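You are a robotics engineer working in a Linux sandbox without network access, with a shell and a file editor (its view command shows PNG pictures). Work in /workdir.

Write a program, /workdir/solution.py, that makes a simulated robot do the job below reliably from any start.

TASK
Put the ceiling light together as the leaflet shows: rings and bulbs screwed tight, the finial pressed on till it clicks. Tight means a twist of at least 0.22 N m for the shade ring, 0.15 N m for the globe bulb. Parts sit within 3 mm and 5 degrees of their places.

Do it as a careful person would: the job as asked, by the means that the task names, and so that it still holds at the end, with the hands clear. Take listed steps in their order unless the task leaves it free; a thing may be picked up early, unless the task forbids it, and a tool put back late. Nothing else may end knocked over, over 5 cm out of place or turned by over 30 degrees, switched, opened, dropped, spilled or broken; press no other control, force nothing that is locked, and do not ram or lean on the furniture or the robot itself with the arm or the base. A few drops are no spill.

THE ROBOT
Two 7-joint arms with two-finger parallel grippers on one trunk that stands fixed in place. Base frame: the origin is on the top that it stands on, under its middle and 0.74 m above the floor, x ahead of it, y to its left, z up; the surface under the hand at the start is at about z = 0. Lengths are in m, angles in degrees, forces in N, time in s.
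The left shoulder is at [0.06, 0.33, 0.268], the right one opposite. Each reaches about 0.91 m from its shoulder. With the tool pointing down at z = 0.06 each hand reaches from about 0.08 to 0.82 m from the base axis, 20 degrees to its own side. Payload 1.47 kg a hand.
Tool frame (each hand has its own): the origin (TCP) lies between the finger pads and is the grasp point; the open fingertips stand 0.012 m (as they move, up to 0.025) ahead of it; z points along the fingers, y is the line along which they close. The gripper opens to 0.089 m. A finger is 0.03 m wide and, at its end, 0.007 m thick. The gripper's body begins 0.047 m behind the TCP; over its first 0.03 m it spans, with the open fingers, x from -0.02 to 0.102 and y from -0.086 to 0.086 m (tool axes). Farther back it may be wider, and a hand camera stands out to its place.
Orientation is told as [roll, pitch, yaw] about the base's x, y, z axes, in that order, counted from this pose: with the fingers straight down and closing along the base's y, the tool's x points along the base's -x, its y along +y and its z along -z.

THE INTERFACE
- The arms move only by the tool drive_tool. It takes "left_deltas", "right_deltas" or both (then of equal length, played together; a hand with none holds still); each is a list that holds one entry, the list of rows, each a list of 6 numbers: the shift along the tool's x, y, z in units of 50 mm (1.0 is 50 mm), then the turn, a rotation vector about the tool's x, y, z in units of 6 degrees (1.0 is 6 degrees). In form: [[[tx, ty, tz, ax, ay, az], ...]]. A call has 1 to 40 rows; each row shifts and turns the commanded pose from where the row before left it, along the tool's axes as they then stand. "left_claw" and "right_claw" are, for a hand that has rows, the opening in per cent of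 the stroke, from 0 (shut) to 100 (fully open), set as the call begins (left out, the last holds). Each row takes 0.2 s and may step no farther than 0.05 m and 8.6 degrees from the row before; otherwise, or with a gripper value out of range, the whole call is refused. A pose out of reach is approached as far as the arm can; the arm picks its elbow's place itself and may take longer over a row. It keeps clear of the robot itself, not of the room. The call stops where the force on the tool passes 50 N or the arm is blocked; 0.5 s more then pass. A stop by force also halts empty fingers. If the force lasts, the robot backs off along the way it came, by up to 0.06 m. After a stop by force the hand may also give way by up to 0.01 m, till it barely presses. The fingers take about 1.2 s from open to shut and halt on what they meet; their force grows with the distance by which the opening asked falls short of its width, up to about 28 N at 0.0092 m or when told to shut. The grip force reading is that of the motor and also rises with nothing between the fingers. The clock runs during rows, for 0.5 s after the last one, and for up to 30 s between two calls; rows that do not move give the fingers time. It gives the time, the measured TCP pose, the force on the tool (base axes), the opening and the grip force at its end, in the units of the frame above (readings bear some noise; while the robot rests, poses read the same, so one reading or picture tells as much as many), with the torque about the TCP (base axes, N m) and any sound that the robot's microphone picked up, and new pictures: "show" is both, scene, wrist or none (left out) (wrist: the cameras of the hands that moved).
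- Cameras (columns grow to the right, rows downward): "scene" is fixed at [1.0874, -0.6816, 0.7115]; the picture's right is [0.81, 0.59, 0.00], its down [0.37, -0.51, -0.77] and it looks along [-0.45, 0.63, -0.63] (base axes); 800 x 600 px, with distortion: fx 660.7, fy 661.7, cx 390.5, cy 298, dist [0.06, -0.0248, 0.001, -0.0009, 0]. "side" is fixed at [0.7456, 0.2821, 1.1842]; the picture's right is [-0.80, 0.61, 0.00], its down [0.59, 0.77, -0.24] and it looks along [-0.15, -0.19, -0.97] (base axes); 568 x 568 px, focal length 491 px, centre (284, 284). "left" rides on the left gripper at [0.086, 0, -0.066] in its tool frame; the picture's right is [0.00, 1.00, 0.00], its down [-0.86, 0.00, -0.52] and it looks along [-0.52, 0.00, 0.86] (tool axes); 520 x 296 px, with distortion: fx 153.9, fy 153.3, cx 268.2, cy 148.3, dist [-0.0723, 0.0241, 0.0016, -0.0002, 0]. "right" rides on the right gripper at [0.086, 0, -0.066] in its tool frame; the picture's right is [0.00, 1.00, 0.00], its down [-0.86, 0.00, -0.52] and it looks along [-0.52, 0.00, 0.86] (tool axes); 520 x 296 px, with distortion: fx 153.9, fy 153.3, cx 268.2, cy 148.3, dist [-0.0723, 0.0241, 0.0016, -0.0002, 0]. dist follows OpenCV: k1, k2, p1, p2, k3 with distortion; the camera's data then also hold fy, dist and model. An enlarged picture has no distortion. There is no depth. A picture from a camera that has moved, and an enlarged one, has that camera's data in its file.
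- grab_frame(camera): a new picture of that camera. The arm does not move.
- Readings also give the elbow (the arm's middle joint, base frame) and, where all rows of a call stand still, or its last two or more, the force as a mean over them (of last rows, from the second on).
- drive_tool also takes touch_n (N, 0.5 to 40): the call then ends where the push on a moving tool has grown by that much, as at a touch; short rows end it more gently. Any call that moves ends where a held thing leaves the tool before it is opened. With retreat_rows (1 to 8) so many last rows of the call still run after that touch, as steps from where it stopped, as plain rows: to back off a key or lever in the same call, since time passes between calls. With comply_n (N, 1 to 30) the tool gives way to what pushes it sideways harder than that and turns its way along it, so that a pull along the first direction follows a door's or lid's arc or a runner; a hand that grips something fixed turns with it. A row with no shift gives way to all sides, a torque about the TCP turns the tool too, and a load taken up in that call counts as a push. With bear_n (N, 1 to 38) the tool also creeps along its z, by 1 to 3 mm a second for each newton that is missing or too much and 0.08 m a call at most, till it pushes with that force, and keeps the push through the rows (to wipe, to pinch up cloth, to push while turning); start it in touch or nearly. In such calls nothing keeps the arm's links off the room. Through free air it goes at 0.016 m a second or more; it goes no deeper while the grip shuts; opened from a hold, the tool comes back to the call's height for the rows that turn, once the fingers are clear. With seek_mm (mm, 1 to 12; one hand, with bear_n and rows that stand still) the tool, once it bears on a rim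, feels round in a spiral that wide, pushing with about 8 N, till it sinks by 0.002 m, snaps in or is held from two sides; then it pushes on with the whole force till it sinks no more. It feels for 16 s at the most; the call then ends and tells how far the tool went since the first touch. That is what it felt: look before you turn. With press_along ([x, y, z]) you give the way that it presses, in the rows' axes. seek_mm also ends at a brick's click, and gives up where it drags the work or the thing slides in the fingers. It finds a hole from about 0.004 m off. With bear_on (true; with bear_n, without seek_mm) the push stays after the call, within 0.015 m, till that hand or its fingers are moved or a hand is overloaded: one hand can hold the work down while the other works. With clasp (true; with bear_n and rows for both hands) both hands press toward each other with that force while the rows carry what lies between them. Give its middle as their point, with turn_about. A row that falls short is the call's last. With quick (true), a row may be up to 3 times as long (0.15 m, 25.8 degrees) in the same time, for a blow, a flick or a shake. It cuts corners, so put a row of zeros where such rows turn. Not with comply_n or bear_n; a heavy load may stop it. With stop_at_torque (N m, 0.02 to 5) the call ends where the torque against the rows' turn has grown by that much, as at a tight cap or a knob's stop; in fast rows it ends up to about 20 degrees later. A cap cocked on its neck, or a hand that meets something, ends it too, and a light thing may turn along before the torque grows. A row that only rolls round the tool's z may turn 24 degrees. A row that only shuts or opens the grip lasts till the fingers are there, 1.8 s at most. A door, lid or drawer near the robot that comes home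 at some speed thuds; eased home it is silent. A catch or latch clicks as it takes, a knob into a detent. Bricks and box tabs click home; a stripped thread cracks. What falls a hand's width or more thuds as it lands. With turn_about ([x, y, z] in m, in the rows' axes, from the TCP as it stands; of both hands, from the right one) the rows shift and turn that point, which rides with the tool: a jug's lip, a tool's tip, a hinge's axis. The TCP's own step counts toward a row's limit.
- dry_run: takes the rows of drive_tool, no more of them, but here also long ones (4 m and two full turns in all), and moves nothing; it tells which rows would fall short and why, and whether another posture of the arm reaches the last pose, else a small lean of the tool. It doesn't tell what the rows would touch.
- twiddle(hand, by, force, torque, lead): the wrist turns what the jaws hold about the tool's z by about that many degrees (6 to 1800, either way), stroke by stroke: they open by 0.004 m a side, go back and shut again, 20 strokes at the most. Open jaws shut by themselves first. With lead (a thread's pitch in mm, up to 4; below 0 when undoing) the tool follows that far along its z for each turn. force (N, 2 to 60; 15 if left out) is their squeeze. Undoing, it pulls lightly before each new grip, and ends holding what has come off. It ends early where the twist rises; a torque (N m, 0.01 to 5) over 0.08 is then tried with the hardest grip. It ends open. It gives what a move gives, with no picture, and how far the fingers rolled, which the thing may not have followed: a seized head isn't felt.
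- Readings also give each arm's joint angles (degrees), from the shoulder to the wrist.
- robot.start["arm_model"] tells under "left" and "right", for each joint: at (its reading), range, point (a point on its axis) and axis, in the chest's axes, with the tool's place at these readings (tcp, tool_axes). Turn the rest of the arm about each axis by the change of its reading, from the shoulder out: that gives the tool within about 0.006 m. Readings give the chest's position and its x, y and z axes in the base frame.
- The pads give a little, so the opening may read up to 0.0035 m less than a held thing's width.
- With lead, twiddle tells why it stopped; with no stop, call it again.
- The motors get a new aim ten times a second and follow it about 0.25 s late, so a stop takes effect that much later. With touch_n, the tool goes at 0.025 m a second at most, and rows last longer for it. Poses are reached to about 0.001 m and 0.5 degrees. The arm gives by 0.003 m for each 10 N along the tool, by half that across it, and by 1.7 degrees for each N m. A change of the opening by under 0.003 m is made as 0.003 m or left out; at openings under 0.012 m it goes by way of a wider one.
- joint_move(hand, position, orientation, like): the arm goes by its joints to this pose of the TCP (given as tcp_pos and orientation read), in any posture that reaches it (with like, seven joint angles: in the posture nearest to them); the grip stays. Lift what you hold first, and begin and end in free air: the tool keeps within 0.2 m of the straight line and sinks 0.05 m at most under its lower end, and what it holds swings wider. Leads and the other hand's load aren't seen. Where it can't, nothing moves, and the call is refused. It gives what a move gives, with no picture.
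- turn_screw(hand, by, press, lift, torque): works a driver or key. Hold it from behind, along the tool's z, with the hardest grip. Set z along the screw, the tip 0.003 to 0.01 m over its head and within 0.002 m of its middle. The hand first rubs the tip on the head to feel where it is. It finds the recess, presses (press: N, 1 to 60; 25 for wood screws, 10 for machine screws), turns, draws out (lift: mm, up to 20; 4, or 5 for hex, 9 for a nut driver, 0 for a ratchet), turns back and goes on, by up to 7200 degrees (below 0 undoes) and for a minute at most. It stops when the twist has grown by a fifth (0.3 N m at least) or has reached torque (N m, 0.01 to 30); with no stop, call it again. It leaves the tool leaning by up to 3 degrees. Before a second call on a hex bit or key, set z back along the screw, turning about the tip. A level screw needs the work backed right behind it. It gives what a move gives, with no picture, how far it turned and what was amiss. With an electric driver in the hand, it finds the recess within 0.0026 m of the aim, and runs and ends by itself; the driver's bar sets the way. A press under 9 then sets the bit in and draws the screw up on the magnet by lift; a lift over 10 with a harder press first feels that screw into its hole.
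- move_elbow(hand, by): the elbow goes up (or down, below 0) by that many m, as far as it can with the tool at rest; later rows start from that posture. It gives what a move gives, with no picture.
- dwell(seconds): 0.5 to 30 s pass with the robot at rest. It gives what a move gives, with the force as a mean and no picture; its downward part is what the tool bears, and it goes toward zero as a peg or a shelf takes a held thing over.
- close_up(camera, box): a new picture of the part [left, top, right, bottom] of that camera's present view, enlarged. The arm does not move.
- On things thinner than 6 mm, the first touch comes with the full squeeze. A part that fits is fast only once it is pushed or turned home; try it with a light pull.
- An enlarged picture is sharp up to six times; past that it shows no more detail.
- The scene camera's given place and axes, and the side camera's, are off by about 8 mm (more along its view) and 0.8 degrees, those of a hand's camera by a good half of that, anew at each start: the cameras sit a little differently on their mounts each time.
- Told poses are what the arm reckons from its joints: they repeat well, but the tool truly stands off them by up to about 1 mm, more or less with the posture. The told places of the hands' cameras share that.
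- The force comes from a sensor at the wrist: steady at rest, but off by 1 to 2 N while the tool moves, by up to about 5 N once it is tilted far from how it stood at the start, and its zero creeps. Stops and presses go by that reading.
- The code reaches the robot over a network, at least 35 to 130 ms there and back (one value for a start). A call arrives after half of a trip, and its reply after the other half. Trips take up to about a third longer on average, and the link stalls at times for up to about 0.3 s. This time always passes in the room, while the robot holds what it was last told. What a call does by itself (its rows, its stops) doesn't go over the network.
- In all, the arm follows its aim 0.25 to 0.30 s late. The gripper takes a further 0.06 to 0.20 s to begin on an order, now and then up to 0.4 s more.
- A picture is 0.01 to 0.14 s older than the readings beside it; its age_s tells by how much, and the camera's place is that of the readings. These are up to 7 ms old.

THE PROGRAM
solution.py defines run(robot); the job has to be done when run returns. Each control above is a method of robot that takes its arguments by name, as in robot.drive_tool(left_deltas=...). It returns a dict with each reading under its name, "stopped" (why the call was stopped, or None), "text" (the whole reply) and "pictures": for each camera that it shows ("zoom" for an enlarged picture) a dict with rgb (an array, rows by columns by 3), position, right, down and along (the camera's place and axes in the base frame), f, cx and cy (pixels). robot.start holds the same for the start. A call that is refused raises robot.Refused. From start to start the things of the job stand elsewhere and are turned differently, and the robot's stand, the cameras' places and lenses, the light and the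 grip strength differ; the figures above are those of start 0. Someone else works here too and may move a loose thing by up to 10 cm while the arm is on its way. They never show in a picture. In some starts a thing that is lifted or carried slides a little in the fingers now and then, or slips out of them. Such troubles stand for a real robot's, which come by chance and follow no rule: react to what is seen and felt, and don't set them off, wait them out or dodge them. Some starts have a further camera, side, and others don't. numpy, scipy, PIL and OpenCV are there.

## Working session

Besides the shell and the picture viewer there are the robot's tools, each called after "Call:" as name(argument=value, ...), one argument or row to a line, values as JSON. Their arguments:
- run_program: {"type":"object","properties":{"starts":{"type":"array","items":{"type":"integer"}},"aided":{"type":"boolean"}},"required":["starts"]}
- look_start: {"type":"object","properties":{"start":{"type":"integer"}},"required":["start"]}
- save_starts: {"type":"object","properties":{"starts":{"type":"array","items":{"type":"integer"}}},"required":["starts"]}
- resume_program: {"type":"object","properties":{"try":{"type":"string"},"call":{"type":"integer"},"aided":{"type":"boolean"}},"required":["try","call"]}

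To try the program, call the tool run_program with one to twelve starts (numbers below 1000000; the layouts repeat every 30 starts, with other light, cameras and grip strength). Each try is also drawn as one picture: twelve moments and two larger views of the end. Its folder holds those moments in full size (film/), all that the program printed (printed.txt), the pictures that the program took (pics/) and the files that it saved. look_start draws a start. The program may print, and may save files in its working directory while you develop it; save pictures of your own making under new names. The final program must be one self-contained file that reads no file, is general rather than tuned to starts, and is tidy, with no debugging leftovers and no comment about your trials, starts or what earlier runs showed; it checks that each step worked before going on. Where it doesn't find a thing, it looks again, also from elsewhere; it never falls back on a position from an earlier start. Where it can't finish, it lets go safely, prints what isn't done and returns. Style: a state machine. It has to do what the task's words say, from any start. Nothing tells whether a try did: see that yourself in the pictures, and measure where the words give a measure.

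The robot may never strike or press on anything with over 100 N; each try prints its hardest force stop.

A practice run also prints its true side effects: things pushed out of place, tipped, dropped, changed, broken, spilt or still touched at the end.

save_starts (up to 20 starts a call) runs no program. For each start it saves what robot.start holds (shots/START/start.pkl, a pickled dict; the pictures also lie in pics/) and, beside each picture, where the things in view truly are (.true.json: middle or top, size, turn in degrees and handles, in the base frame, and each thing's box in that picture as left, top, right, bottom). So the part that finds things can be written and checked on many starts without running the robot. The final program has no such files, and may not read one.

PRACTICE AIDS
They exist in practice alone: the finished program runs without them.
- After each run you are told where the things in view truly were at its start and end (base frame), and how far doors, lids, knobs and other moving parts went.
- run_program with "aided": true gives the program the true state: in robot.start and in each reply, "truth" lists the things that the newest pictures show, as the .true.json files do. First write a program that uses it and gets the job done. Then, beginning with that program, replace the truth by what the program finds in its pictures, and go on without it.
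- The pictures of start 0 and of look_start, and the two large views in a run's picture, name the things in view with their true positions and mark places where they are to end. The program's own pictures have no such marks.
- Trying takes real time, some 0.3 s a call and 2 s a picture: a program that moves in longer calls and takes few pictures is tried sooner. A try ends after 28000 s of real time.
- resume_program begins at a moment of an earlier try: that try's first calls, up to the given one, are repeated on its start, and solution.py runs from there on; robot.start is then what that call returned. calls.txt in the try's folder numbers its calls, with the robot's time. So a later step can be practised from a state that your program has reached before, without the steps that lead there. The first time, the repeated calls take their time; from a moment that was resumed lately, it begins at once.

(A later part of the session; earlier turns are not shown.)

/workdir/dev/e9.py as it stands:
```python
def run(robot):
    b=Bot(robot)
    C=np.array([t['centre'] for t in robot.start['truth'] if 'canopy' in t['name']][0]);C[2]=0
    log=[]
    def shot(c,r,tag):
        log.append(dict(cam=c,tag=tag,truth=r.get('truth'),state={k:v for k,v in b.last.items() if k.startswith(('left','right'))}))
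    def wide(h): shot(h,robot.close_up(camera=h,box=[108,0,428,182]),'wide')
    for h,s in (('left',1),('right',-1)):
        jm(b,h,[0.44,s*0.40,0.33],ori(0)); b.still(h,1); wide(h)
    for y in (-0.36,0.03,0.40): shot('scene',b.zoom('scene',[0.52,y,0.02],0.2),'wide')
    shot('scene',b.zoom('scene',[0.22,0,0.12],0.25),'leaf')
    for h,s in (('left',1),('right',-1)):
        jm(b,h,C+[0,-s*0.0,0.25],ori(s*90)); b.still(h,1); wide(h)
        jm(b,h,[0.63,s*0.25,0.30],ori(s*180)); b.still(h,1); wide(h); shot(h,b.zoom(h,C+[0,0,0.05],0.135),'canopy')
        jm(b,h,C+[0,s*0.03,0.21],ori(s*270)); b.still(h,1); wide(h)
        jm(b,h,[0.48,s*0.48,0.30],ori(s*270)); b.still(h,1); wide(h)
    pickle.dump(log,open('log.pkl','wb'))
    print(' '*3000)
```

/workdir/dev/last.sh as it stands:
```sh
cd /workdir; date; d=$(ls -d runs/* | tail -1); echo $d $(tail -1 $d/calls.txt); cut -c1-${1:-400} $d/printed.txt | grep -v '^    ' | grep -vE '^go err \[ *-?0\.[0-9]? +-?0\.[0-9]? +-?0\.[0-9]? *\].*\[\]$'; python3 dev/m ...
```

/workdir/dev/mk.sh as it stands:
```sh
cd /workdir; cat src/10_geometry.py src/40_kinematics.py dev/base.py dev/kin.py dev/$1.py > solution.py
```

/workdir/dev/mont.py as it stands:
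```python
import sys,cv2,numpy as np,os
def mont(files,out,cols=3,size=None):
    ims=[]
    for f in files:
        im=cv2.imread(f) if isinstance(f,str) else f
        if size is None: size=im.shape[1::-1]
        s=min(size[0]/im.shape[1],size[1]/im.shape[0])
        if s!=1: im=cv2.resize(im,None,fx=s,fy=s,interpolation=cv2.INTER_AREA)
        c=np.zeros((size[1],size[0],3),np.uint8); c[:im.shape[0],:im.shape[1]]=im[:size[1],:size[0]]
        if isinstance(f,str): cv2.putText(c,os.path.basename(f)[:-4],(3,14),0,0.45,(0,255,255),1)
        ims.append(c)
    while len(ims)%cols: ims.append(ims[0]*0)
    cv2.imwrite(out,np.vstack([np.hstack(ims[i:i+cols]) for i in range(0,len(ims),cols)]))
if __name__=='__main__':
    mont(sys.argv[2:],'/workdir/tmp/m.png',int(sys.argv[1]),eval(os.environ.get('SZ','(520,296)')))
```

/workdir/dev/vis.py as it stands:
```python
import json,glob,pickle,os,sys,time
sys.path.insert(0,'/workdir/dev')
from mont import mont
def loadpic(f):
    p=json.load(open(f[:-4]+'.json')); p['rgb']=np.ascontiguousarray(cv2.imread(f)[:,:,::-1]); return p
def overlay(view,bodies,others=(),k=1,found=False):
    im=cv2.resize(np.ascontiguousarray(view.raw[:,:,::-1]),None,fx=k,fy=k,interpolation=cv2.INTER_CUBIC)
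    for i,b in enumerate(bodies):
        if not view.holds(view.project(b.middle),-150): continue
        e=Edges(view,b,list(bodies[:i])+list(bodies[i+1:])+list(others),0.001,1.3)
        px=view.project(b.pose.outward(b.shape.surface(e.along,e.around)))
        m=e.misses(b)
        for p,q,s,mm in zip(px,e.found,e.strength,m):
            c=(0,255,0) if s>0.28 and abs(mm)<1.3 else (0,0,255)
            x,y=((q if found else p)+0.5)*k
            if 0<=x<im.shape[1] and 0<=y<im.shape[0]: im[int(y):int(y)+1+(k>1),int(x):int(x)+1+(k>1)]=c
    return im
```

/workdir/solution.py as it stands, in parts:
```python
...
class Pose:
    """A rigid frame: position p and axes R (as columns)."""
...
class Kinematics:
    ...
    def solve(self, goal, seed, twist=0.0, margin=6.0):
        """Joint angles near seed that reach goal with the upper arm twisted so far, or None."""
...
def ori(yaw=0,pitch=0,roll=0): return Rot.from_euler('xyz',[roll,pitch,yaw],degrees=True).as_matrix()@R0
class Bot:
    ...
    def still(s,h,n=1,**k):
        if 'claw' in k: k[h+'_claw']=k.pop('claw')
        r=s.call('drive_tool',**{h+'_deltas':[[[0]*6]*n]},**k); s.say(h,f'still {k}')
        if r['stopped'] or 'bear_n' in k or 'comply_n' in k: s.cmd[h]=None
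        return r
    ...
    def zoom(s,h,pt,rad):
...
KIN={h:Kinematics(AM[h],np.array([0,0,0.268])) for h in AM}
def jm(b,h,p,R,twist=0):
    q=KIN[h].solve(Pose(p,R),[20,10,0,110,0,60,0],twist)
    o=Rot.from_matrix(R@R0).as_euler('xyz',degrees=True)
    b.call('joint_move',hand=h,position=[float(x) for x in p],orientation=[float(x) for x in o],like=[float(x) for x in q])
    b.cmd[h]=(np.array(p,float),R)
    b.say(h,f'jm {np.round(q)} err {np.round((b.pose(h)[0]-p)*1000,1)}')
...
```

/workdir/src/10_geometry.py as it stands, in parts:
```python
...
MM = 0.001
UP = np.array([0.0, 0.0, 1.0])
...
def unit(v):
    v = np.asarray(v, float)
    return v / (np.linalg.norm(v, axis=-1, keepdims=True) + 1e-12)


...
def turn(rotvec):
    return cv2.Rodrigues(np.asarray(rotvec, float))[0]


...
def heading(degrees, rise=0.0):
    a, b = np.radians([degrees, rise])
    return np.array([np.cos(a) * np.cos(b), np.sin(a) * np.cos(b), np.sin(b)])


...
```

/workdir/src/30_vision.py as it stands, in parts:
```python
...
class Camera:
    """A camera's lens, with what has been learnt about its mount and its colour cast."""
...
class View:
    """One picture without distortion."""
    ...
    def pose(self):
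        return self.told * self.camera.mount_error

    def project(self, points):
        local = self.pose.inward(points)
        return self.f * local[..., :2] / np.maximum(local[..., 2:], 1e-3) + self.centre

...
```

View /workdir/tmp/m.png

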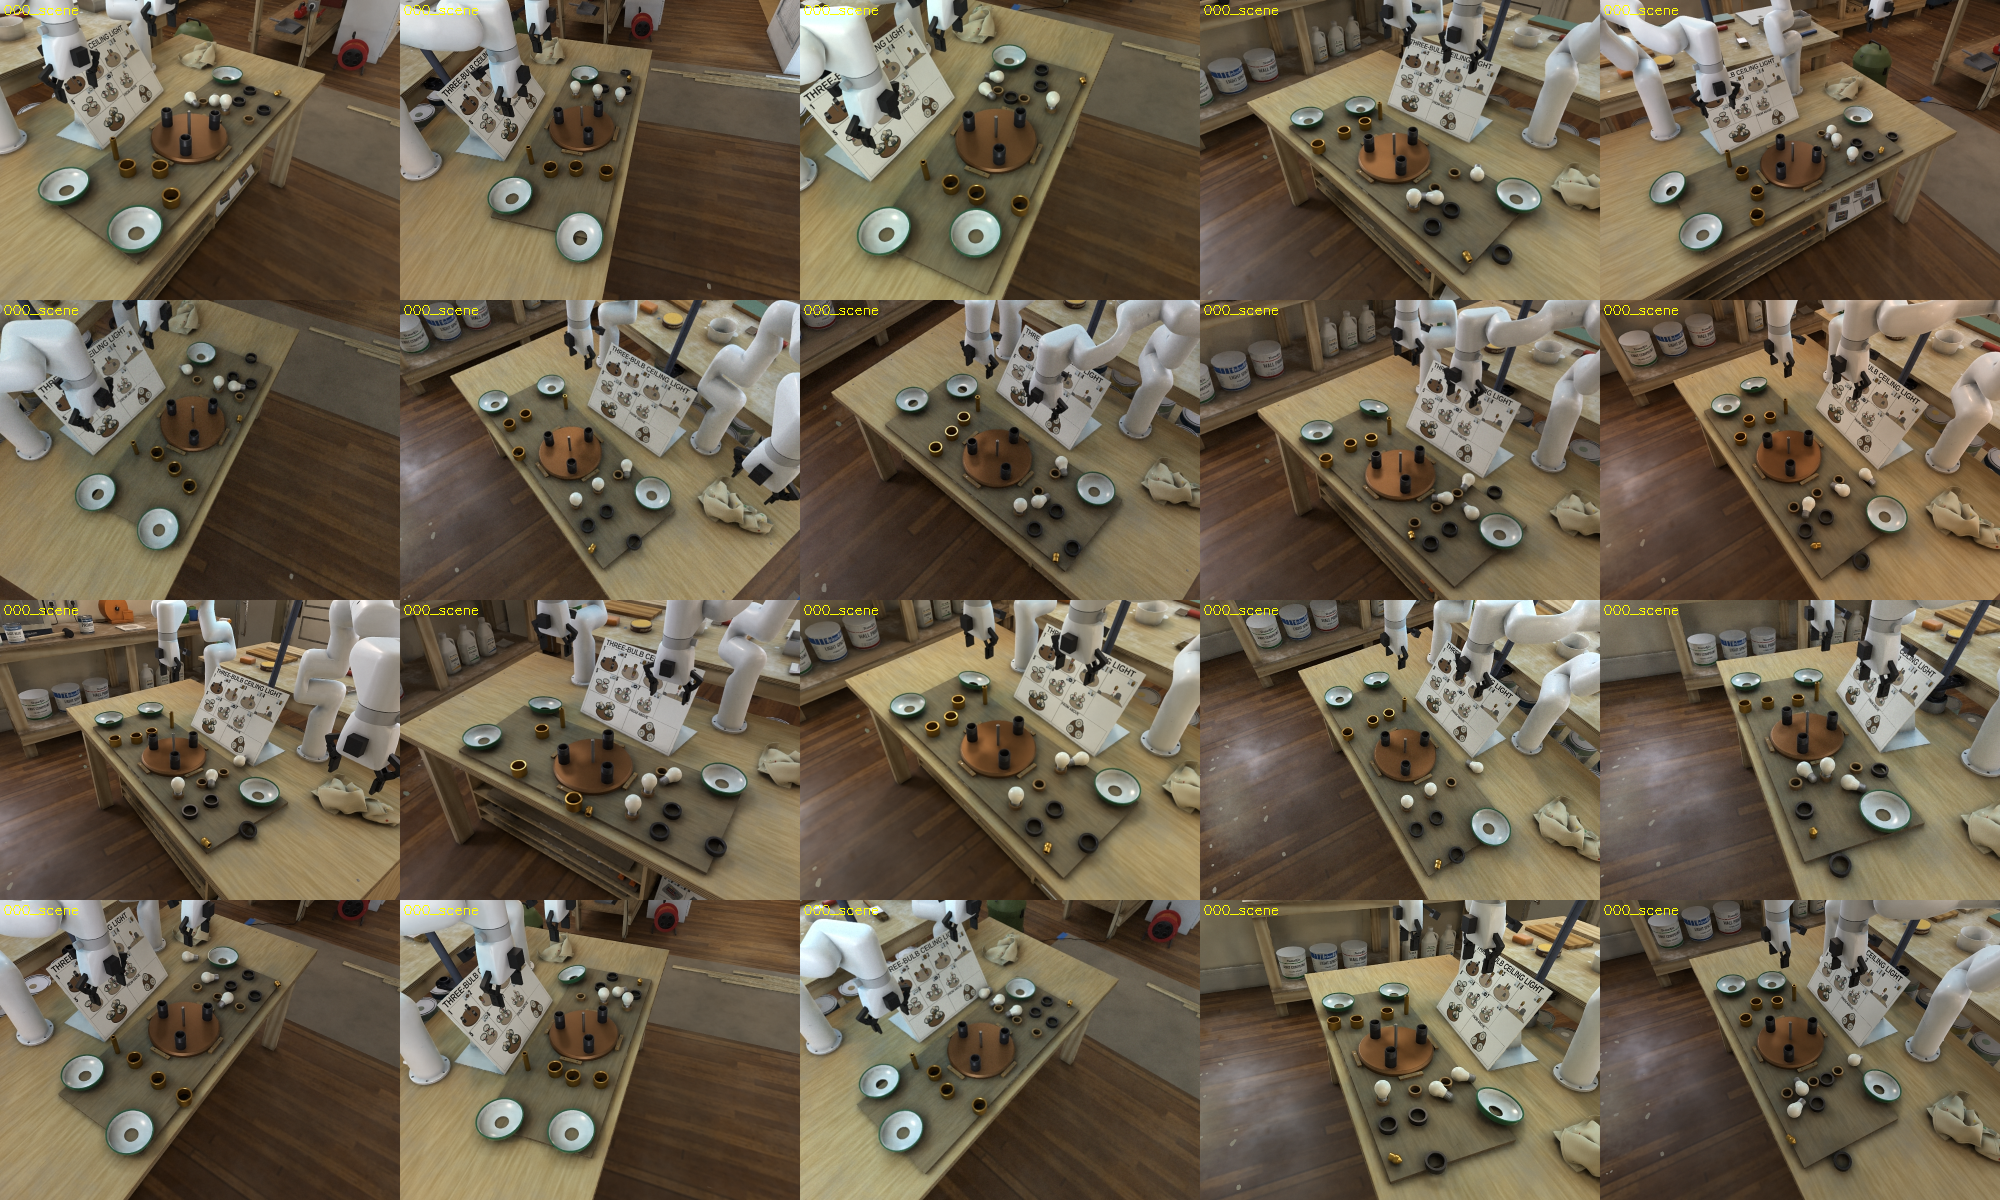

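```bash
cd /workdir && cat > dev/truths.py <<'EOF'
import json,glob,pickle,numpy as np
T={}
for s in range(20):
    things={}
    for f in glob.glob(f'/workdir/shots/{s}/pics/*.true.json'):
        for t in json.load(open(f))['things']: things[(t['name'],tuple(t['centre']))]=t
    T[s]=list(things.values())
if __name__=='__main__':
    D={}
    for s in T:
        st=pickle.load(open(f'/workdir/shots/{s}/start.pkl','rb'))
        c=[t['centre'] for t in T[s] if 'tube' in t['name']][0]
        D[st['left_tcp_pos'][0]]=[round(c[0]+.125,3),round(c[1]+.215,3),0]
    print('CAN=',D)
EOF
python3 dev/truths.py > dev/e9.py; cat >> dev/e9.py <<'EOF'
def poses(C,s): return [([0.44,s*0.38,0.33],ori(s*30)),(C+[-0.01,s*0.02,0.25],ori(s*120)),([0.62,s*0.27,0.30],ori(s*210)),(C+[0.01,-s*0.02,0.21],ori(s*295)),([0.48,s*0.48,0.30],ori(s*270))]
def run(robot):
    b=Bot(robot)
    C=np.array(CAN[min(CAN,key=lambda k:abs(k-robot.start['left_tcp_pos'][0]))])
    log=[]
    def shot(c,r,tag):
        log.append(dict(cam=c,tag=tag,truth=r.get('truth'),state={k:v for k,v in b.last.items() if k.startswith(('left','right'))}))
    def wide(h): shot(h,robot.close_up(camera=h,box=[108,0,428,182]),'wide')
    for h,s in (('left',1),('right',-1)):
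        jm(b,h,*poses(C,s)[0]); b.still(h,1); wide(h)
    for y in (-0.36,0.03,0.40): shot('scene',b.zoom('scene',[0.52,y,0.02],0.2),'wide')
    shot('scene',b.zoom('scene',[0.22,0,0.12],0.25),'leaf')
    for h,s in (('left',1),('right',-1)):
        for i,P in enumerate(poses(C,s)[1:]):
            jm(b,h,*P); b.still(h,1); wide(h)
            if i==1: shot(h,b.zoom(h,C+[0,0,0.05],0.135),'canopy')
    pickle.dump(log,open('log.pkl','wb'))
    print(' '*3000)
EOF
sh dev/mk.sh e9; python3 -c "
exec(open('solution.py').read())
print(CAN)
for C in CAN.values():
  for h,s in (('left',1),('right',-1)):
    for p,R in poses(np.array(C),s):
        if KIN[h].solve(Pose(p,R),[20,10,0,110,0,60,0]) is None: print(C,h,p)
"
```

```text
{0.3666: [0.55, 0.03, 0], 0.3822: [0.55, -0.02, 0], 0.3813: [0.55, 0.03, 0], 0.3688: [0.55, 0.03, 0], 0.2794: [0.55, 0.03, 0], 0.3762: [0.55, 0.03, 0], 0.3546: [0.55, 0.03, 0], 0.4448: [0.55, 0.03, 0], 0.3703: [0.55, 0.03, 0], 0.3841: [0.55, -0.02, 0], 0.4584: [0.55, 0.03, 0], 0.4151: [0.55, 0.03, 0], 0.3675: [0.5, -0.02, 0], 0.3452: [0.55, 0.13, 0], 0.424: [0.55, 0.03, 0], 0.4359: [0.5, -0.02, 0], 0.372: [0.5, -0.02, 0], 0.3474: [0.55, 0.03, 0], 0.3635: [0.55, 0.03, 0], 0.3559: [0.5, 0.08, 0]}
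```

Call:
run_program(
  starts=[1,2,5,8,9,10,11,14],
  aided=true,
)

```text
start 1: the program ran to its end; ended at 37 s after 36 calls; force stops 0; side effects: none; picture: runs/014_start1/film.png
truly, at the start (base frame, m): socket sleeve middle [0.692, -0.229, 0.029], turned -52.0 degrees; enamel shade middle [0.666, -0.468, 0.026], turned 72.0 degrees; socket sleeve middle [0.588, -0.235, 0.029], turned 90.0 degrees; enamel shade middle [0.423, -0.39, 0.028], turned -171.0 degrees; socket sleeve middle [0.505, -0.26, 0.029], turned 94.0 degrees; enamel shade middle [0.467, 0.335, 0.028], turned 90.0 degrees; stem tube middle [0.425, -0.235, 0.053], turned 90.0 degrees; shade ring middle [0.577, 0.263, 0.02], turned 175.0 degrees; shade ring middle [0.652, 0.433, 0.016], turned 29.0 degrees; shade ring middle [0.68, 0.275, 0.02], turned 90.0 degrees; globe bulb middle [0.665, 0.185, 0.05], turned 90.0 degrees; globe bulb middle [0.565, 0.185, 0.05], turned 90.0 degrees; globe bulb middle [0.465, 0.185, 0.05], turned 90.0 degrees; finial middle [0.68, 0.362, 0.029], turned 90.0 degrees; light leaflet middle [0.226, -0.033, 0.133], turned 90.0 degrees; lamp canopy middle [0.55, -0.02, 0.068], turned 90.0 degrees
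truly, at the end (base frame, m): socket sleeve middle [0.692, -0.229, 0.029], turned -52.0 degrees; enamel shade middle [0.666, -0.468, 0.026], turned 72.0 degrees; socket sleeve middle [0.588, -0.235, 0.029], turned 90.0 degrees; enamel shade middle [0.423, -0.39, 0.028], turned -171.0 degrees; socket sleeve middle [0.505, -0.26, 0.029], turned 94.0 degrees; enamel shade middle [0.467, 0.335, 0.028], turned 90.0 degrees; stem tube middle [0.425, -0.235, 0.053], turned 90.0 degrees; shade ring middle [0.577, 0.263, 0.02], turned 175.0 degrees; shade ring middle [0.652, 0.433, 0.016], turned 29.0 degrees; shade ring middle [0.68, 0.275, 0.02], turned 90.0 degrees; globe bulb middle [0.665, 0.185, 0.05], turned 90.0 degrees; globe bulb middle [0.565, 0.185, 0.05], turned 90.0 degrees; globe bulb middle [0.465, 0.185, 0.05], turned 90.0 degrees; finial middle [0.68, 0.362, 0.029], turned 90.0 degrees; drop cloth middle [0.222, 0.54, 0.025], its own corners [[0.142, 0.637, 0.007], [0.19, 0.543, 0.001], [0.141, 0.462, 0.04], [0.304, 0.536, 0.003]], 16% lying open

start 2: the program ran to its end; ended at 38 s after 36 calls; force stops 0; side effects: none; picture: runs/014_start2/film.png
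truly, at the start (base frame, m): socket sleeve middle [0.711, -0.167, 0.029], turned 141.0 degrees; enamel shade middle [0.637, -0.291, 0.028], turned 90.0 degrees; socket sleeve middle [0.588, -0.185, 0.029], turned 90.0 degrees; enamel shade middle [0.421, -0.382, 0.028], turned -171.0 degrees; socket sleeve middle [0.506, -0.185, 0.029], turned 90.0 degrees; enamel shade middle [0.432, 0.415, 0.028], turned -115.0 degrees; stem tube middle [0.425, -0.185, 0.053], turned 90.0 degrees; shade ring middle [0.595, 0.325, 0.02], turned 90.0 degrees; shade ring middle [0.567, 0.41, 0.02], turned 173.0 degrees; shade ring middle [0.519, 0.224, 0.02], turned -145.0 degrees; globe bulb middle [0.665, 0.235, 0.05], turned 90.0 degrees; globe bulb middle [0.424, 0.293, 0.031], turned 127.0 degrees; globe bulb middle [0.437, 0.209, 0.031], turned -79.0 degrees; finial middle [0.724, 0.41, 0.023], turned 48.0 degrees; light leaflet middle [0.208, -0.038, 0.133], turned 82.0 degrees; lamp canopy middle [0.55, 0.03, 0.068], turned 90.0 degrees
truly, at the end (base frame, m): socket sleeve middle [0.711, -0.167, 0.029], turned 141.0 degrees; enamel shade middle [0.637, -0.291, 0.028], turned 90.0 degrees; socket sleeve middle [0.588, -0.185, 0.029], turned 90.0 degrees; enamel shade middle [0.421, -0.382, 0.028], turned -171.0 degrees; socket sleeve middle [0.506, -0.185, 0.029], turned 90.0 degrees; enamel shade middle [0.432, 0.415, 0.028], turned -115.0 degrees; stem tube middle [0.425, -0.185, 0.053], turned 90.0 degrees; shade ring middle [0.595, 0.325, 0.02], turned 90.0 degrees; shade ring middle [0.567, 0.41, 0.02], turned 173.0 degrees; shade ring middle [0.519, 0.224, 0.02], turned -145.0 degrees; globe bulb middle [0.665, 0.235, 0.05], turned 90.0 degrees; globe bulb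 middle [0.424, 0.293, 0.031], turned 127.0 degrees; globe bulb middle [0.437, 0.209, 0.031], turned -79.0 degrees; finial middle [0.724, 0.41, 0.023], turned 48.0 degrees; drop cloth middle [0.222, 0.59, 0.025], its own corners [[0.142, 0.687, 0.007], [0.19, 0.593, 0.001], [0.141, 0.512, 0.04], [0.304, 0.586, 0.003]], 16% lying open

start 5: the program ran to its end; ended at 38 s after 36 calls; force stops 0; side effects: none; picture: runs/014_start5/film.png
truly, at the start (base frame, m): socket sleeve middle [0.667, -0.221, 0.029], turned 87.0 degrees; enamel shade middle [0.645, -0.393, 0.028], turned 69.0 degrees; socket sleeve middle [0.588, -0.185, 0.029], turned 90.0 degrees; enamel shade middle [0.395, -0.384, 0.028], turned -124.0 degrees; socket sleeve middle [0.501, -0.16, 0.029], turned -154.0 degrees; enamel shade middle [0.414, 0.375, 0.028], turned 5.0 degrees; stem tube middle [0.425, -0.185, 0.053], turned 90.0 degrees; shade ring middle [0.595, 0.325, 0.02], turned 90.0 degrees; shade ring middle [0.623, 0.468, 0.02], turned -82.0 degrees; shade ring middle [0.68, 0.325, 0.02], turned 90.0 degrees; globe bulb middle [0.635, 0.274, 0.031], turned 103.0 degrees; globe bulb middle [0.565, 0.235, 0.05], turned 90.0 degrees; globe bulb middle [0.391, 0.266, 0.028], turned 123.0 degrees; finial middle [0.707, 0.132, 0.023], turned 31.0 degrees; light leaflet middle [0.225, -0.042, 0.133], turned 80.0 degrees; lamp canopy middle [0.55, 0.03, 0.068], turned 90.0 degrees
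truly, at the end (base frame, m): socket sleeve middle [0.667, -0.221, 0.029], turned 87.0 degrees; enamel shade middle [0.645, -0.393, 0.028], turned 69.0 degrees; socket sleeve middle [0.588, -0.185, 0.029], turned 90.0 degrees; enamel shade middle [0.395, -0.384, 0.028], turned -124.0 degrees; socket sleeve middle [0.501, -0.16, 0.029], turned -154.0 degrees; enamel shade middle [0.414, 0.375, 0.028], turned 5.0 degrees; stem tube middle [0.425, -0.185, 0.053], turned 90.0 degrees; shade ring middle [0.595, 0.325, 0.02], turned 90.0 degrees; shade ring middle [0.623, 0.468, 0.02], turned -82.0 degrees; shade ring middle [0.68, 0.325, 0.02], turned 90.0 degrees; globe bulb middle [0.635, 0.274, 0.031], turned 103.0 degrees; globe bulb middle [0.565, 0.235, 0.05], turned 90.0 degrees; globe bulb middle [0.391, 0.266, 0.028], turned 123.0 degrees; finial middle [0.707, 0.132, 0.023], turned 31.0 degrees; drop cloth middle [0.222, 0.59, 0.025], its own corners [[0.142, 0.687, 0.007], [0.19, 0.593, 0.001], [0.141, 0.512, 0.04], [0.304, 0.586, 0.003]], 16% lying open

start 8: the program ran to its end; ended at 39 s after 36 calls; force stops 0; side effects: none; picture: runs/014_start8/film.png
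truly, at the start (base frame, m): socket sleeve middle [0.723, -0.199, 0.029], turned 112.0 degrees; enamel shade middle [0.656, -0.37, 0.028], turned 145.0 degrees; socket sleeve middle [0.602, -0.211, 0.029], turned 179.0 degrees; enamel shade middle [0.378, -0.355, 0.026], turned 47.0 degrees; socket sleeve middle [0.519, -0.185, 0.029], turned -69.0 degrees; enamel shade middle [0.487, 0.439, 0.028], turned 95.0 degrees; stem tube middle [0.425, -0.185, 0.053], turned 90.0 degrees; shade ring middle [0.595, 0.325, 0.02], turned 90.0 degrees; shade ring middle [0.35, 0.308, 0.008], turned -161.0 degrees; shade ring middle [0.68, 0.325, 0.02], turned 90.0 degrees; globe bulb middle [0.496, 0.318, 0.031], turned -155.0 degrees; globe bulb middle [0.525, 0.221, 0.031], turned -107.0 degrees; globe bulb middle [0.407, 0.226, 0.031], turned -33.0 degrees; finial middle [0.705, 0.264, 0.023], turned 175.0 degrees; light leaflet middle [0.232, 0.02, 0.133], turned 91.0 degrees; lamp canopy middle [0.55, 0.03, 0.068], turned 90.0 degrees
truly, at the end (base frame, m): socket sleeve middle [0.723, -0.199, 0.029], turned 112.0 degrees; enamel shade middle [0.656, -0.37, 0.028], turned 145.0 degrees; socket sleeve middle [0.602, -0.211, 0.029], turned 179.0 degrees; enamel shade middle [0.378, -0.355, 0.026], turned 47.0 degrees; socket sleeve middle [0.519, -0.185, 0.029], turned -69.0 degrees; enamel shade middle [0.487, 0.439, 0.028], turned 95.0 degrees; stem tube middle [0.425, -0.185, 0.053], turned 90.0 degrees; shade ring middle [0.595, 0.325, 0.02], turned 90.0 degrees; shade ring middle [0.35, 0.308, 0.008], turned -161.0 degrees; shade ring middle [0.68, 0.325, 0.02], turned 90.0 degrees; globe bulb middle [0.496, 0.318, 0.031], turned -155.0 degrees; globe bulb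 middle [0.525, 0.221, 0.031], turned -107.0 degrees; globe bulb middle [0.407, 0.226, 0.031], turned -33.0 degrees; finial middle [0.705, 0.264, 0.023], turned 175.0 degrees; drop cloth middle [0.222, 0.59, 0.025], its own corners [[0.142, 0.687, 0.007], [0.189, 0.593, 0.001], [0.14, 0.512, 0.04], [0.304, 0.586, 0.003]], 16% lying open

start 9: the program ran to its end; ended at 38 s after 36 calls; force stops 0; side effects: none; picture: runs/014_start9/film.png
truly, at the start (base frame, m): socket sleeve middle [0.671, -0.195, 0.029], turned -111.0 degrees; enamel shade middle [0.629, -0.414, 0.028], turned 1.0 degrees; socket sleeve middle [0.592, -0.268, 0.029], turned -82.0 degrees; enamel shade middle [0.454, -0.474, 0.025], turned -87.0 degrees; socket sleeve middle [0.506, -0.235, 0.029], turned 90.0 degrees; enamel shade middle [0.428, 0.383, 0.028], turned -159.0 degrees; stem tube middle [0.425, -0.235, 0.053], turned 90.0 degrees; shade ring middle [0.595, 0.275, 0.02], turned 90.0 degrees; shade ring middle [0.594, 0.447, 0.014], turned -30.0 degrees; shade ring middle [0.68, 0.275, 0.02], turned 90.0 degrees; globe bulb middle [0.629, 0.215, 0.031], turned 117.0 degrees; globe bulb middle [0.364, 0.234, 0.019], turned 159.0 degrees; globe bulb middle [0.489, 0.218, 0.031], turned -125.0 degrees; finial middle [0.683, 0.334, 0.023], turned 42.0 degrees; light leaflet middle [0.197, 0.017, 0.133], turned 88.0 degrees; lamp canopy middle [0.55, -0.02, 0.068], turned 90.0 degrees
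truly, at the end (base frame, m): socket sleeve middle [0.671, -0.195, 0.029], turned -111.0 degrees; enamel shade middle [0.629, -0.414, 0.028], turned 1.0 degrees; socket sleeve middle [0.592, -0.268, 0.029], turned -82.0 degrees; enamel shade middle [0.454, -0.474, 0.025], turned -87.0 degrees; socket sleeve middle [0.506, -0.235, 0.029], turned 90.0 degrees; enamel shade middle [0.428, 0.383, 0.028], turned -159.0 degrees; stem tube middle [0.425, -0.235, 0.053], turned 90.0 degrees; shade ring middle [0.595, 0.275, 0.02], turned 90.0 degrees; shade ring middle [0.594, 0.447, 0.014], turned -30.0 degrees; shade ring middle [0.68, 0.275, 0.02], turned 90.0 degrees; globe bulb middle [0.629, 0.215, 0.031], turned 117.0 degrees; globe bulb middle [0.364, 0.234, 0.019], turned 159.0 degrees; globe bulb middle [0.489, 0.218, 0.031], turned -125.0 degrees; finial middle [0.683, 0.334, 0.023], turned 42.0 degrees; drop cloth middle [0.222, 0.54, 0.025], its own corners [[0.142, 0.637, 0.007], [0.19, 0.543, 0.001], [0.141, 0.462, 0.04], [0.304, 0.536, 0.003]], 16% lying open

start 10: the program ran to its end; ended at 40 s after 36 calls; force stops 0; side effects: none; picture: runs/014_start10/film.png
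truly, at the start (base frame, m): socket sleeve middle [0.701, -0.198, 0.029], turned 164.0 degrees; enamel shade middle [0.643, -0.401, 0.028], turned 169.0 degrees; socket sleeve middle [0.617, -0.167, 0.029], turned -112.0 degrees; enamel shade middle [0.427, -0.387, 0.028], turned 68.0 degrees; socket sleeve middle [0.542, -0.166, 0.029], turned 88.0 degrees; enamel shade middle [0.447, 0.393, 0.028], turned 87.0 degrees; stem tube middle [0.425, -0.185, 0.053], turned 90.0 degrees; shade ring middle [0.595, 0.325, 0.02], turned 90.0 degrees; shade ring middle [0.583, 0.482, 0.016], turned 149.0 degrees; shade ring middle [0.68, 0.325, 0.02], turned 90.0 degrees; globe bulb middle [0.665, 0.235, 0.05], turned 90.0 degrees; globe bulb middle [0.53, 0.245, 0.031], turned -3.0 degrees; globe bulb middle [0.36, 0.217, 0.027], turned 175.0 degrees; finial middle [0.714, 0.448, 0.023], turned -8.0 degrees; light leaflet middle [0.233, 0.043, 0.133], turned 90.0 degrees; drop cloth middle [0.222, 0.59, 0.025], its own corners [[0.142, 0.687, 0.007], [0.19, 0.593, 0.001], [0.141, 0.512, 0.04], [0.304, 0.586, 0.003]], 16% lying open
truly, at the end (base frame, m): socket sleeve middle [0.701, -0.198, 0.029], turned 164.0 degrees; enamel shade middle [0.643, -0.401, 0.028], turned 169.0 degrees; socket sleeve middle [0.617, -0.167, 0.029], turned -112.0 degrees; enamel shade middle [0.427, -0.387, 0.028], turned 68.0 degrees; socket sleeve middle [0.542, -0.166, 0.029], turned 88.0 degrees; enamel shade middle [0.447, 0.393, 0.028], turned 87.0 degrees; stem tube middle [0.425, -0.185, 0.053], turned 90.0 degrees; shade ring middle [0.595, 0.325, 0.02], turned 90.0 degrees; shade ring middle [0.583, 0.482, 0.016], turned 149.0 degrees; shade ring middle [0.68, 0.325, 0.02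], turned 90.0 degrees; globe bulb middle [0.665, 0.235, 0.05], turned 90.0 degrees; globe bulb middle [0.53, 0.245, 0.031], turned -3.0 degrees; globe bulb middle [0.36, 0.217, 0.027], turned 175.0 degrees; finial middle [0.714, 0.448, 0.023], turned -8.0 degrees; drop cloth middle [0.222, 0.59, 0.025], its own corners [[0.142, 0.687, 0.007], [0.19, 0.593, 0.001], [0.141, 0.512, 0.04], [0.304, 0.586, 0.003]], 16% lying open

start 11: the program ran to its end; ended at 40 s after 36 calls; force stops 0; side effects: none; picture: runs/014_start11/film.png
truly, at the start (base frame, m): socket sleeve middle [0.723, 0.076, 0.029], turned 90.0 degrees; enamel shade middle [0.646, -0.369, 0.028], turned -128.0 degrees; socket sleeve middle [0.701, -0.152, 0.029], turned -108.0 degrees; enamel shade middle [0.36, -0.32, 0.023], turned 71.0 degrees; socket sleeve middle [0.506, -0.217, 0.029], turned 62.0 degrees; enamel shade middle [0.407, 0.409, 0.028], turned 76.0 degrees; stem tube middle [0.425, -0.185, 0.053], turned 90.0 degrees; shade ring middle [0.595, 0.325, 0.02], turned 90.0 degrees; shade ring middle [0.646, 0.465, 0.02], turned 27.0 degrees; shade ring middle [0.68, 0.325, 0.02], turned 90.0 degrees; globe bulb middle [0.665, 0.235, 0.05], turned 90.0 degrees; globe bulb middle [0.565, 0.235, 0.05], turned 90.0 degrees; globe bulb middle [0.481, 0.269, 0.031], turned -81.0 degrees; finial middle [0.722, 0.127, 0.023], turned -158.0 degrees; light leaflet middle [0.232, 0.025, 0.133], turned 80.0 degrees; lamp canopy middle [0.55, 0.03, 0.068], turned 90.0 degrees
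truly, at the end (base frame, m): socket sleeve middle [0.723, 0.076, 0.029], turned 90.0 degrees; enamel shade middle [0.646, -0.369, 0.028], turned -128.0 degrees; socket sleeve middle [0.701, -0.152, 0.029], turned -108.0 degrees; enamel shade middle [0.36, -0.32, 0.023], turned 71.0 degrees; socket sleeve middle [0.506, -0.217, 0.029], turned 62.0 degrees; enamel shade middle [0.407, 0.409, 0.028], turned 76.0 degrees; stem tube middle [0.425, -0.185, 0.053], turned 90.0 degrees; shade ring middle [0.595, 0.325, 0.02], turned 90.0 degrees; shade ring middle [0.646, 0.465, 0.02], turned 27.0 degrees; shade ring middle [0.68, 0.325, 0.02], turned 90.0 degrees; globe bulb middle [0.665, 0.235, 0.05], turned 90.0 degrees; globe bulb middle [0.565, 0.235, 0.05], turned 90.0 degrees; globe bulb middle [0.481, 0.269, 0.031], turned -81.0 degrees; finial middle [0.722, 0.127, 0.023], turned -158.0 degrees; drop cloth middle [0.222, 0.59, 0.025], its own corners [[0.142, 0.687, 0.007], [0.19, 0.593, 0.001], [0.141, 0.512, 0.04], [0.304, 0.586, 0.003]], 16% lying open

start 14: the program ran to its end; ended at 35 s after 36 calls; force stops 0; side effects: none; picture: runs/014_start14/film.png
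truly, at the start (base frame, m): socket sleeve middle [0.718, -0.213, 0.029], turned -70.0 degrees; enamel shade middle [0.671, -0.402, 0.028], turned -180.0 degrees; socket sleeve middle [0.627, -0.207, 0.029], turned 44.0 degrees; enamel shade middle [0.399, -0.348, 0.028], turned 73.0 degrees; socket sleeve middle [0.506, -0.185, 0.029], turned 90.0 degrees; enamel shade middle [0.478, 0.415, 0.028], turned 178.0 degrees; stem tube middle [0.425, -0.185, 0.053], turned 90.0 degrees; shade ring middle [0.4, 0.267, 0.02], turned -16.0 degrees; shade ring middle [0.648, 0.504, 0.008], turned -175.0 degrees; shade ring middle [0.674, 0.334, 0.02], turned -136.0 degrees; globe bulb middle [0.619, 0.212, 0.031], turned -172.0 degrees; globe bulb middle [0.565, 0.235, 0.05], turned 90.0 degrees; globe bulb middle [0.509, 0.302, 0.031], turned 47.0 degrees; finial middle [0.68, 0.412, 0.029], turned 90.0 degrees; light leaflet middle [0.231, -0.022, 0.133], turned 85.0 degrees; lamp canopy middle [0.55, 0.03, 0.068], turned 90.0 degrees
truly, at the end (base frame, m): socket sleeve middle [0.718, -0.213, 0.029], turned -70.0 degrees; enamel shade middle [0.671, -0.402, 0.028], turned -180.0 degrees; socket sleeve middle [0.627, -0.207, 0.029], turned 44.0 degrees; enamel shade middle [0.399, -0.348, 0.028], turned 73.0 degrees; socket sleeve middle [0.506, -0.185, 0.029], turned 90.0 degrees; enamel shade middle [0.478, 0.415, 0.028], turned 178.0 degrees; stem tube middle [0.425, -0.185, 0.053], turned 90.0 degrees; shade ring middle [0.4, 0.267, 0.02], turned -16.0 degrees; shade ring middle [0.648, 0.504, 0.008], turned -175.0 degrees; shade ring middle [0.674, 0.334, 0.02], turned -136.0 degrees; globe bulb middle [0.619, 0.212, 0.031], turned -172.0 degrees; globe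 bulb middle [0.565, 0.235, 0.05], turned 90.0 degrees; globe bulb middle [0.509, 0.302, 0.031], turned 47.0 degrees; finial middle [0.68, 0.412, 0.029], turned 90.0 degrees; drop cloth middle [0.222, 0.59, 0.025], its own corners [[0.142, 0.687, 0.007], [0.19, 0.593, 0.001], [0.141, 0.512, 0.04], [0.304, 0.586, 0.003]], 16% lying open
```

```bash
cd /workdir; ls -la --time-style=full-iso runs | tail -8 | cut -c40-; sh dev/last.sh 130 | grep -v ^still
```

```text
31 09:21:37.753337541 +0000 014_start1
31 09:21:26.145337116 +0000 014_start10
31 09:21:22.861336996 +0000 014_start11
31 09:21:35.145337445 +0000 014_start14
31 09:21:47.233337887 +0000 014_start2
31 09:21:27.217337156 +0000 014_start5
31 09:21:40.409337638 +0000 014_start8
31 09:21:21.545336948 +0000 014_start9
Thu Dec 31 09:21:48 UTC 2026
runs/014_start9 36 37.6 s close_up
jm [  -8.  -19.    0.  119.   -0.   80. -157.] err [-0.2 -1.3  0.2] t 2.5 [0.4398, 0.3787, 0.3302] [0.0, -0.2, 29.8] F [0.0, -0.2,
jm [  -8.  -19.    0.  119.    0.   80. -158.] err [-0.4  0.   0.1] t 7.0 [0.4396, -0.38, 0.3301] [-0.1, -0.2, -30.0] F [0.0, 0.0,
jm [ 34.  21.   0.  85.  -0.  73. -25.] err [ 0.5 -0.4  0.3] t 11.8 [0.5405, -0.0004, 0.2503] [0.0, -0.1, 120.1] F [0.0, 0.0, 0.0]
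jm [ 6. 17.  0. 83. -0. 80. 36.] err [ 0.4  0.3 -0.1] t 14.7 [0.6204, 0.2703, 0.2999] [0.1, 0.0, -149.9] F [0.5, -0.4, -0.6] T [0.
jm [ 36.  31.   0.  77.  -0.  72. 152.] err [ 0.2  0.3 -0.7] t 18.8 [0.5602, -0.0397, 0.2093] [-0.1, -0.1, -64.8] F [0.0, 0.2, 0.1
jm [-20.  -6.   0. 112.  -0.  74.  70.] err [-0.8  0.3 -0.2] t 22.2 [0.4792, 0.4803, 0.2998] [-0.1, 0.0, -89.9] F [0.2, -0.1, -0.2
jm [ 31.  17.   0.  92.   0.  71. -29.] err [0.  0.7 0.2] t 26.4 [0.54, -0.0393, 0.2502] [-0.1, -0.1, -120.0] F [-0.3, 0.0, 0.2] T
jm [ 6. 17.  0. 83.  0. 80. 36.] err [ 0.3 -0.4 -0.2] t 29.4 [0.6203, -0.2704, 0.2998] [0.2, 0.0, 149.9] F [-0.2, 0.0, 0.3] T [-0.
jm [ 33.  26.   0.  85.   0.  69. 148.] err [ 0.2  0.  -0.3] t 33.4 [0.5602, 0.0, 0.2097] [-0.1, 0.2, 65.2] F [-0.2, 0.0, -0.1] T 
jm [-20.  -6.   0. 112.   0.  74.  70.] err [-0.4 -0.2  0.6] t 36.7 [0.4796, -0.4802, 0.3006] [0.0, -0.4, 90.2] F [0.0, 0.1, 0.1] 
```

View /workdir/tmp/m.png

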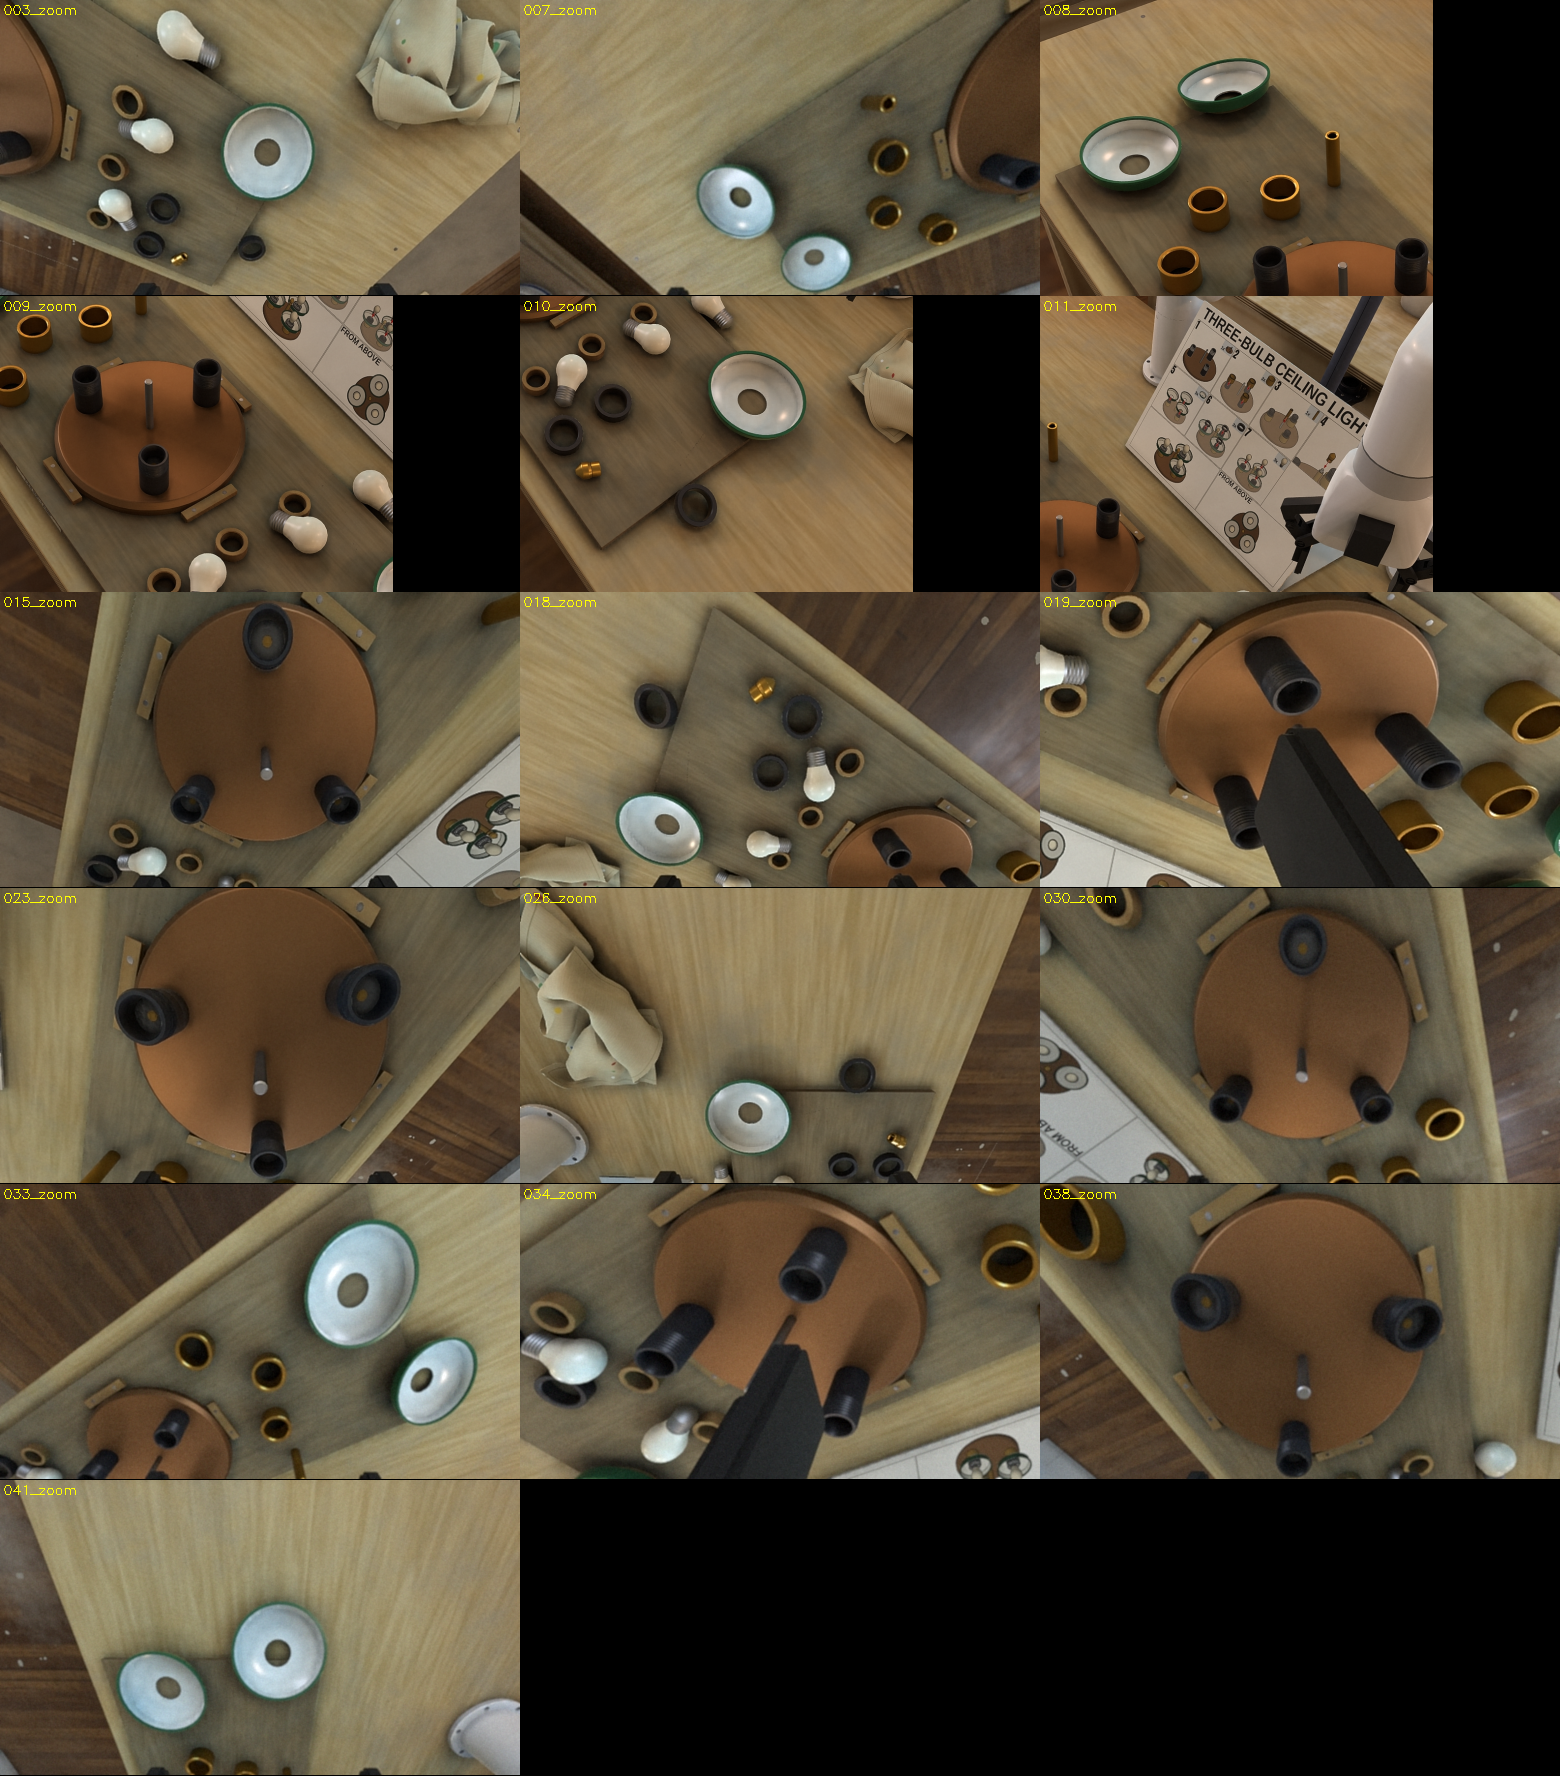

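```bash
cd /workdir
cat > dev/g4.py <<'EOF'
for f in ('src/10_geometry.py','src/20_shapes.py','src/30_vision.py','src/40_kinematics.py','dev/vis.py'): exec(open('/workdir/'+f).read())
np.set_printoptions(precision=2,suppress=True)
x=pickle.load(open('tmp/x0.pkl','rb'))
d='runs/004_start0/pics/'
cams={}
for n,o in (('left',0),('right',6),('scene',12)):
    cams[n]=Camera(n,loadpic(d+f'000_{n}.png'))
    cams[n].mount_error=Pose(x[o:o+3]*MM,turn(np.radians(x[o+3:o+6])))
def V(c,f): return View(cams[c],loadpic(f'runs/{f}_zoom.png'))
def sect(v,foot,axis,R,H,k=6):
    # picture of the plane through the axis that faces the camera
    side=unit(np.cross(axis,v.pose.p-foot))
    r,h=np.meshgrid(np.arange(-R*k,R*k)/k,np.arange(H*k,-10*k,-1)/k)
    P=foot+MM*(r[...,None]*side+h[...,None]*axis)
    im=cv2.remap(v.raw[:,:,::-1].copy(),v.project(P).astype(np.float32),None,cv2.INTER_CUBIC)
    im=(255*(im/255)**.7).astype(np.uint8)
    im[::10*k,::3]=(0,0,255);im[::3,::10*k]=(0,0,255)
    return im
a1=heading(-114,12);a2=heading(-165,12)
ims=[sect(V('left','004_start0/pics/020'),np.array([0.498,0.268,0.031])-0.038*a1,a1,30,80),
sect(V('left','004_start0/pics/017'),np.array([0.4315,0.211,0.031])-0.038*a2,a2,30,80),
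sect(V('left','004_start0/pics/020'),np.array([0.4315,0.211,0.031])-0.038*a2,a2,30,80),
sect(V('scene','012_start0/pics/276'),np.array([0.601,0.108,0.071]),UP,30,80)]
mont(ims,'tmp/m.png',4)
EOF
python3 dev/g4.py
```

```text
(no output)
```

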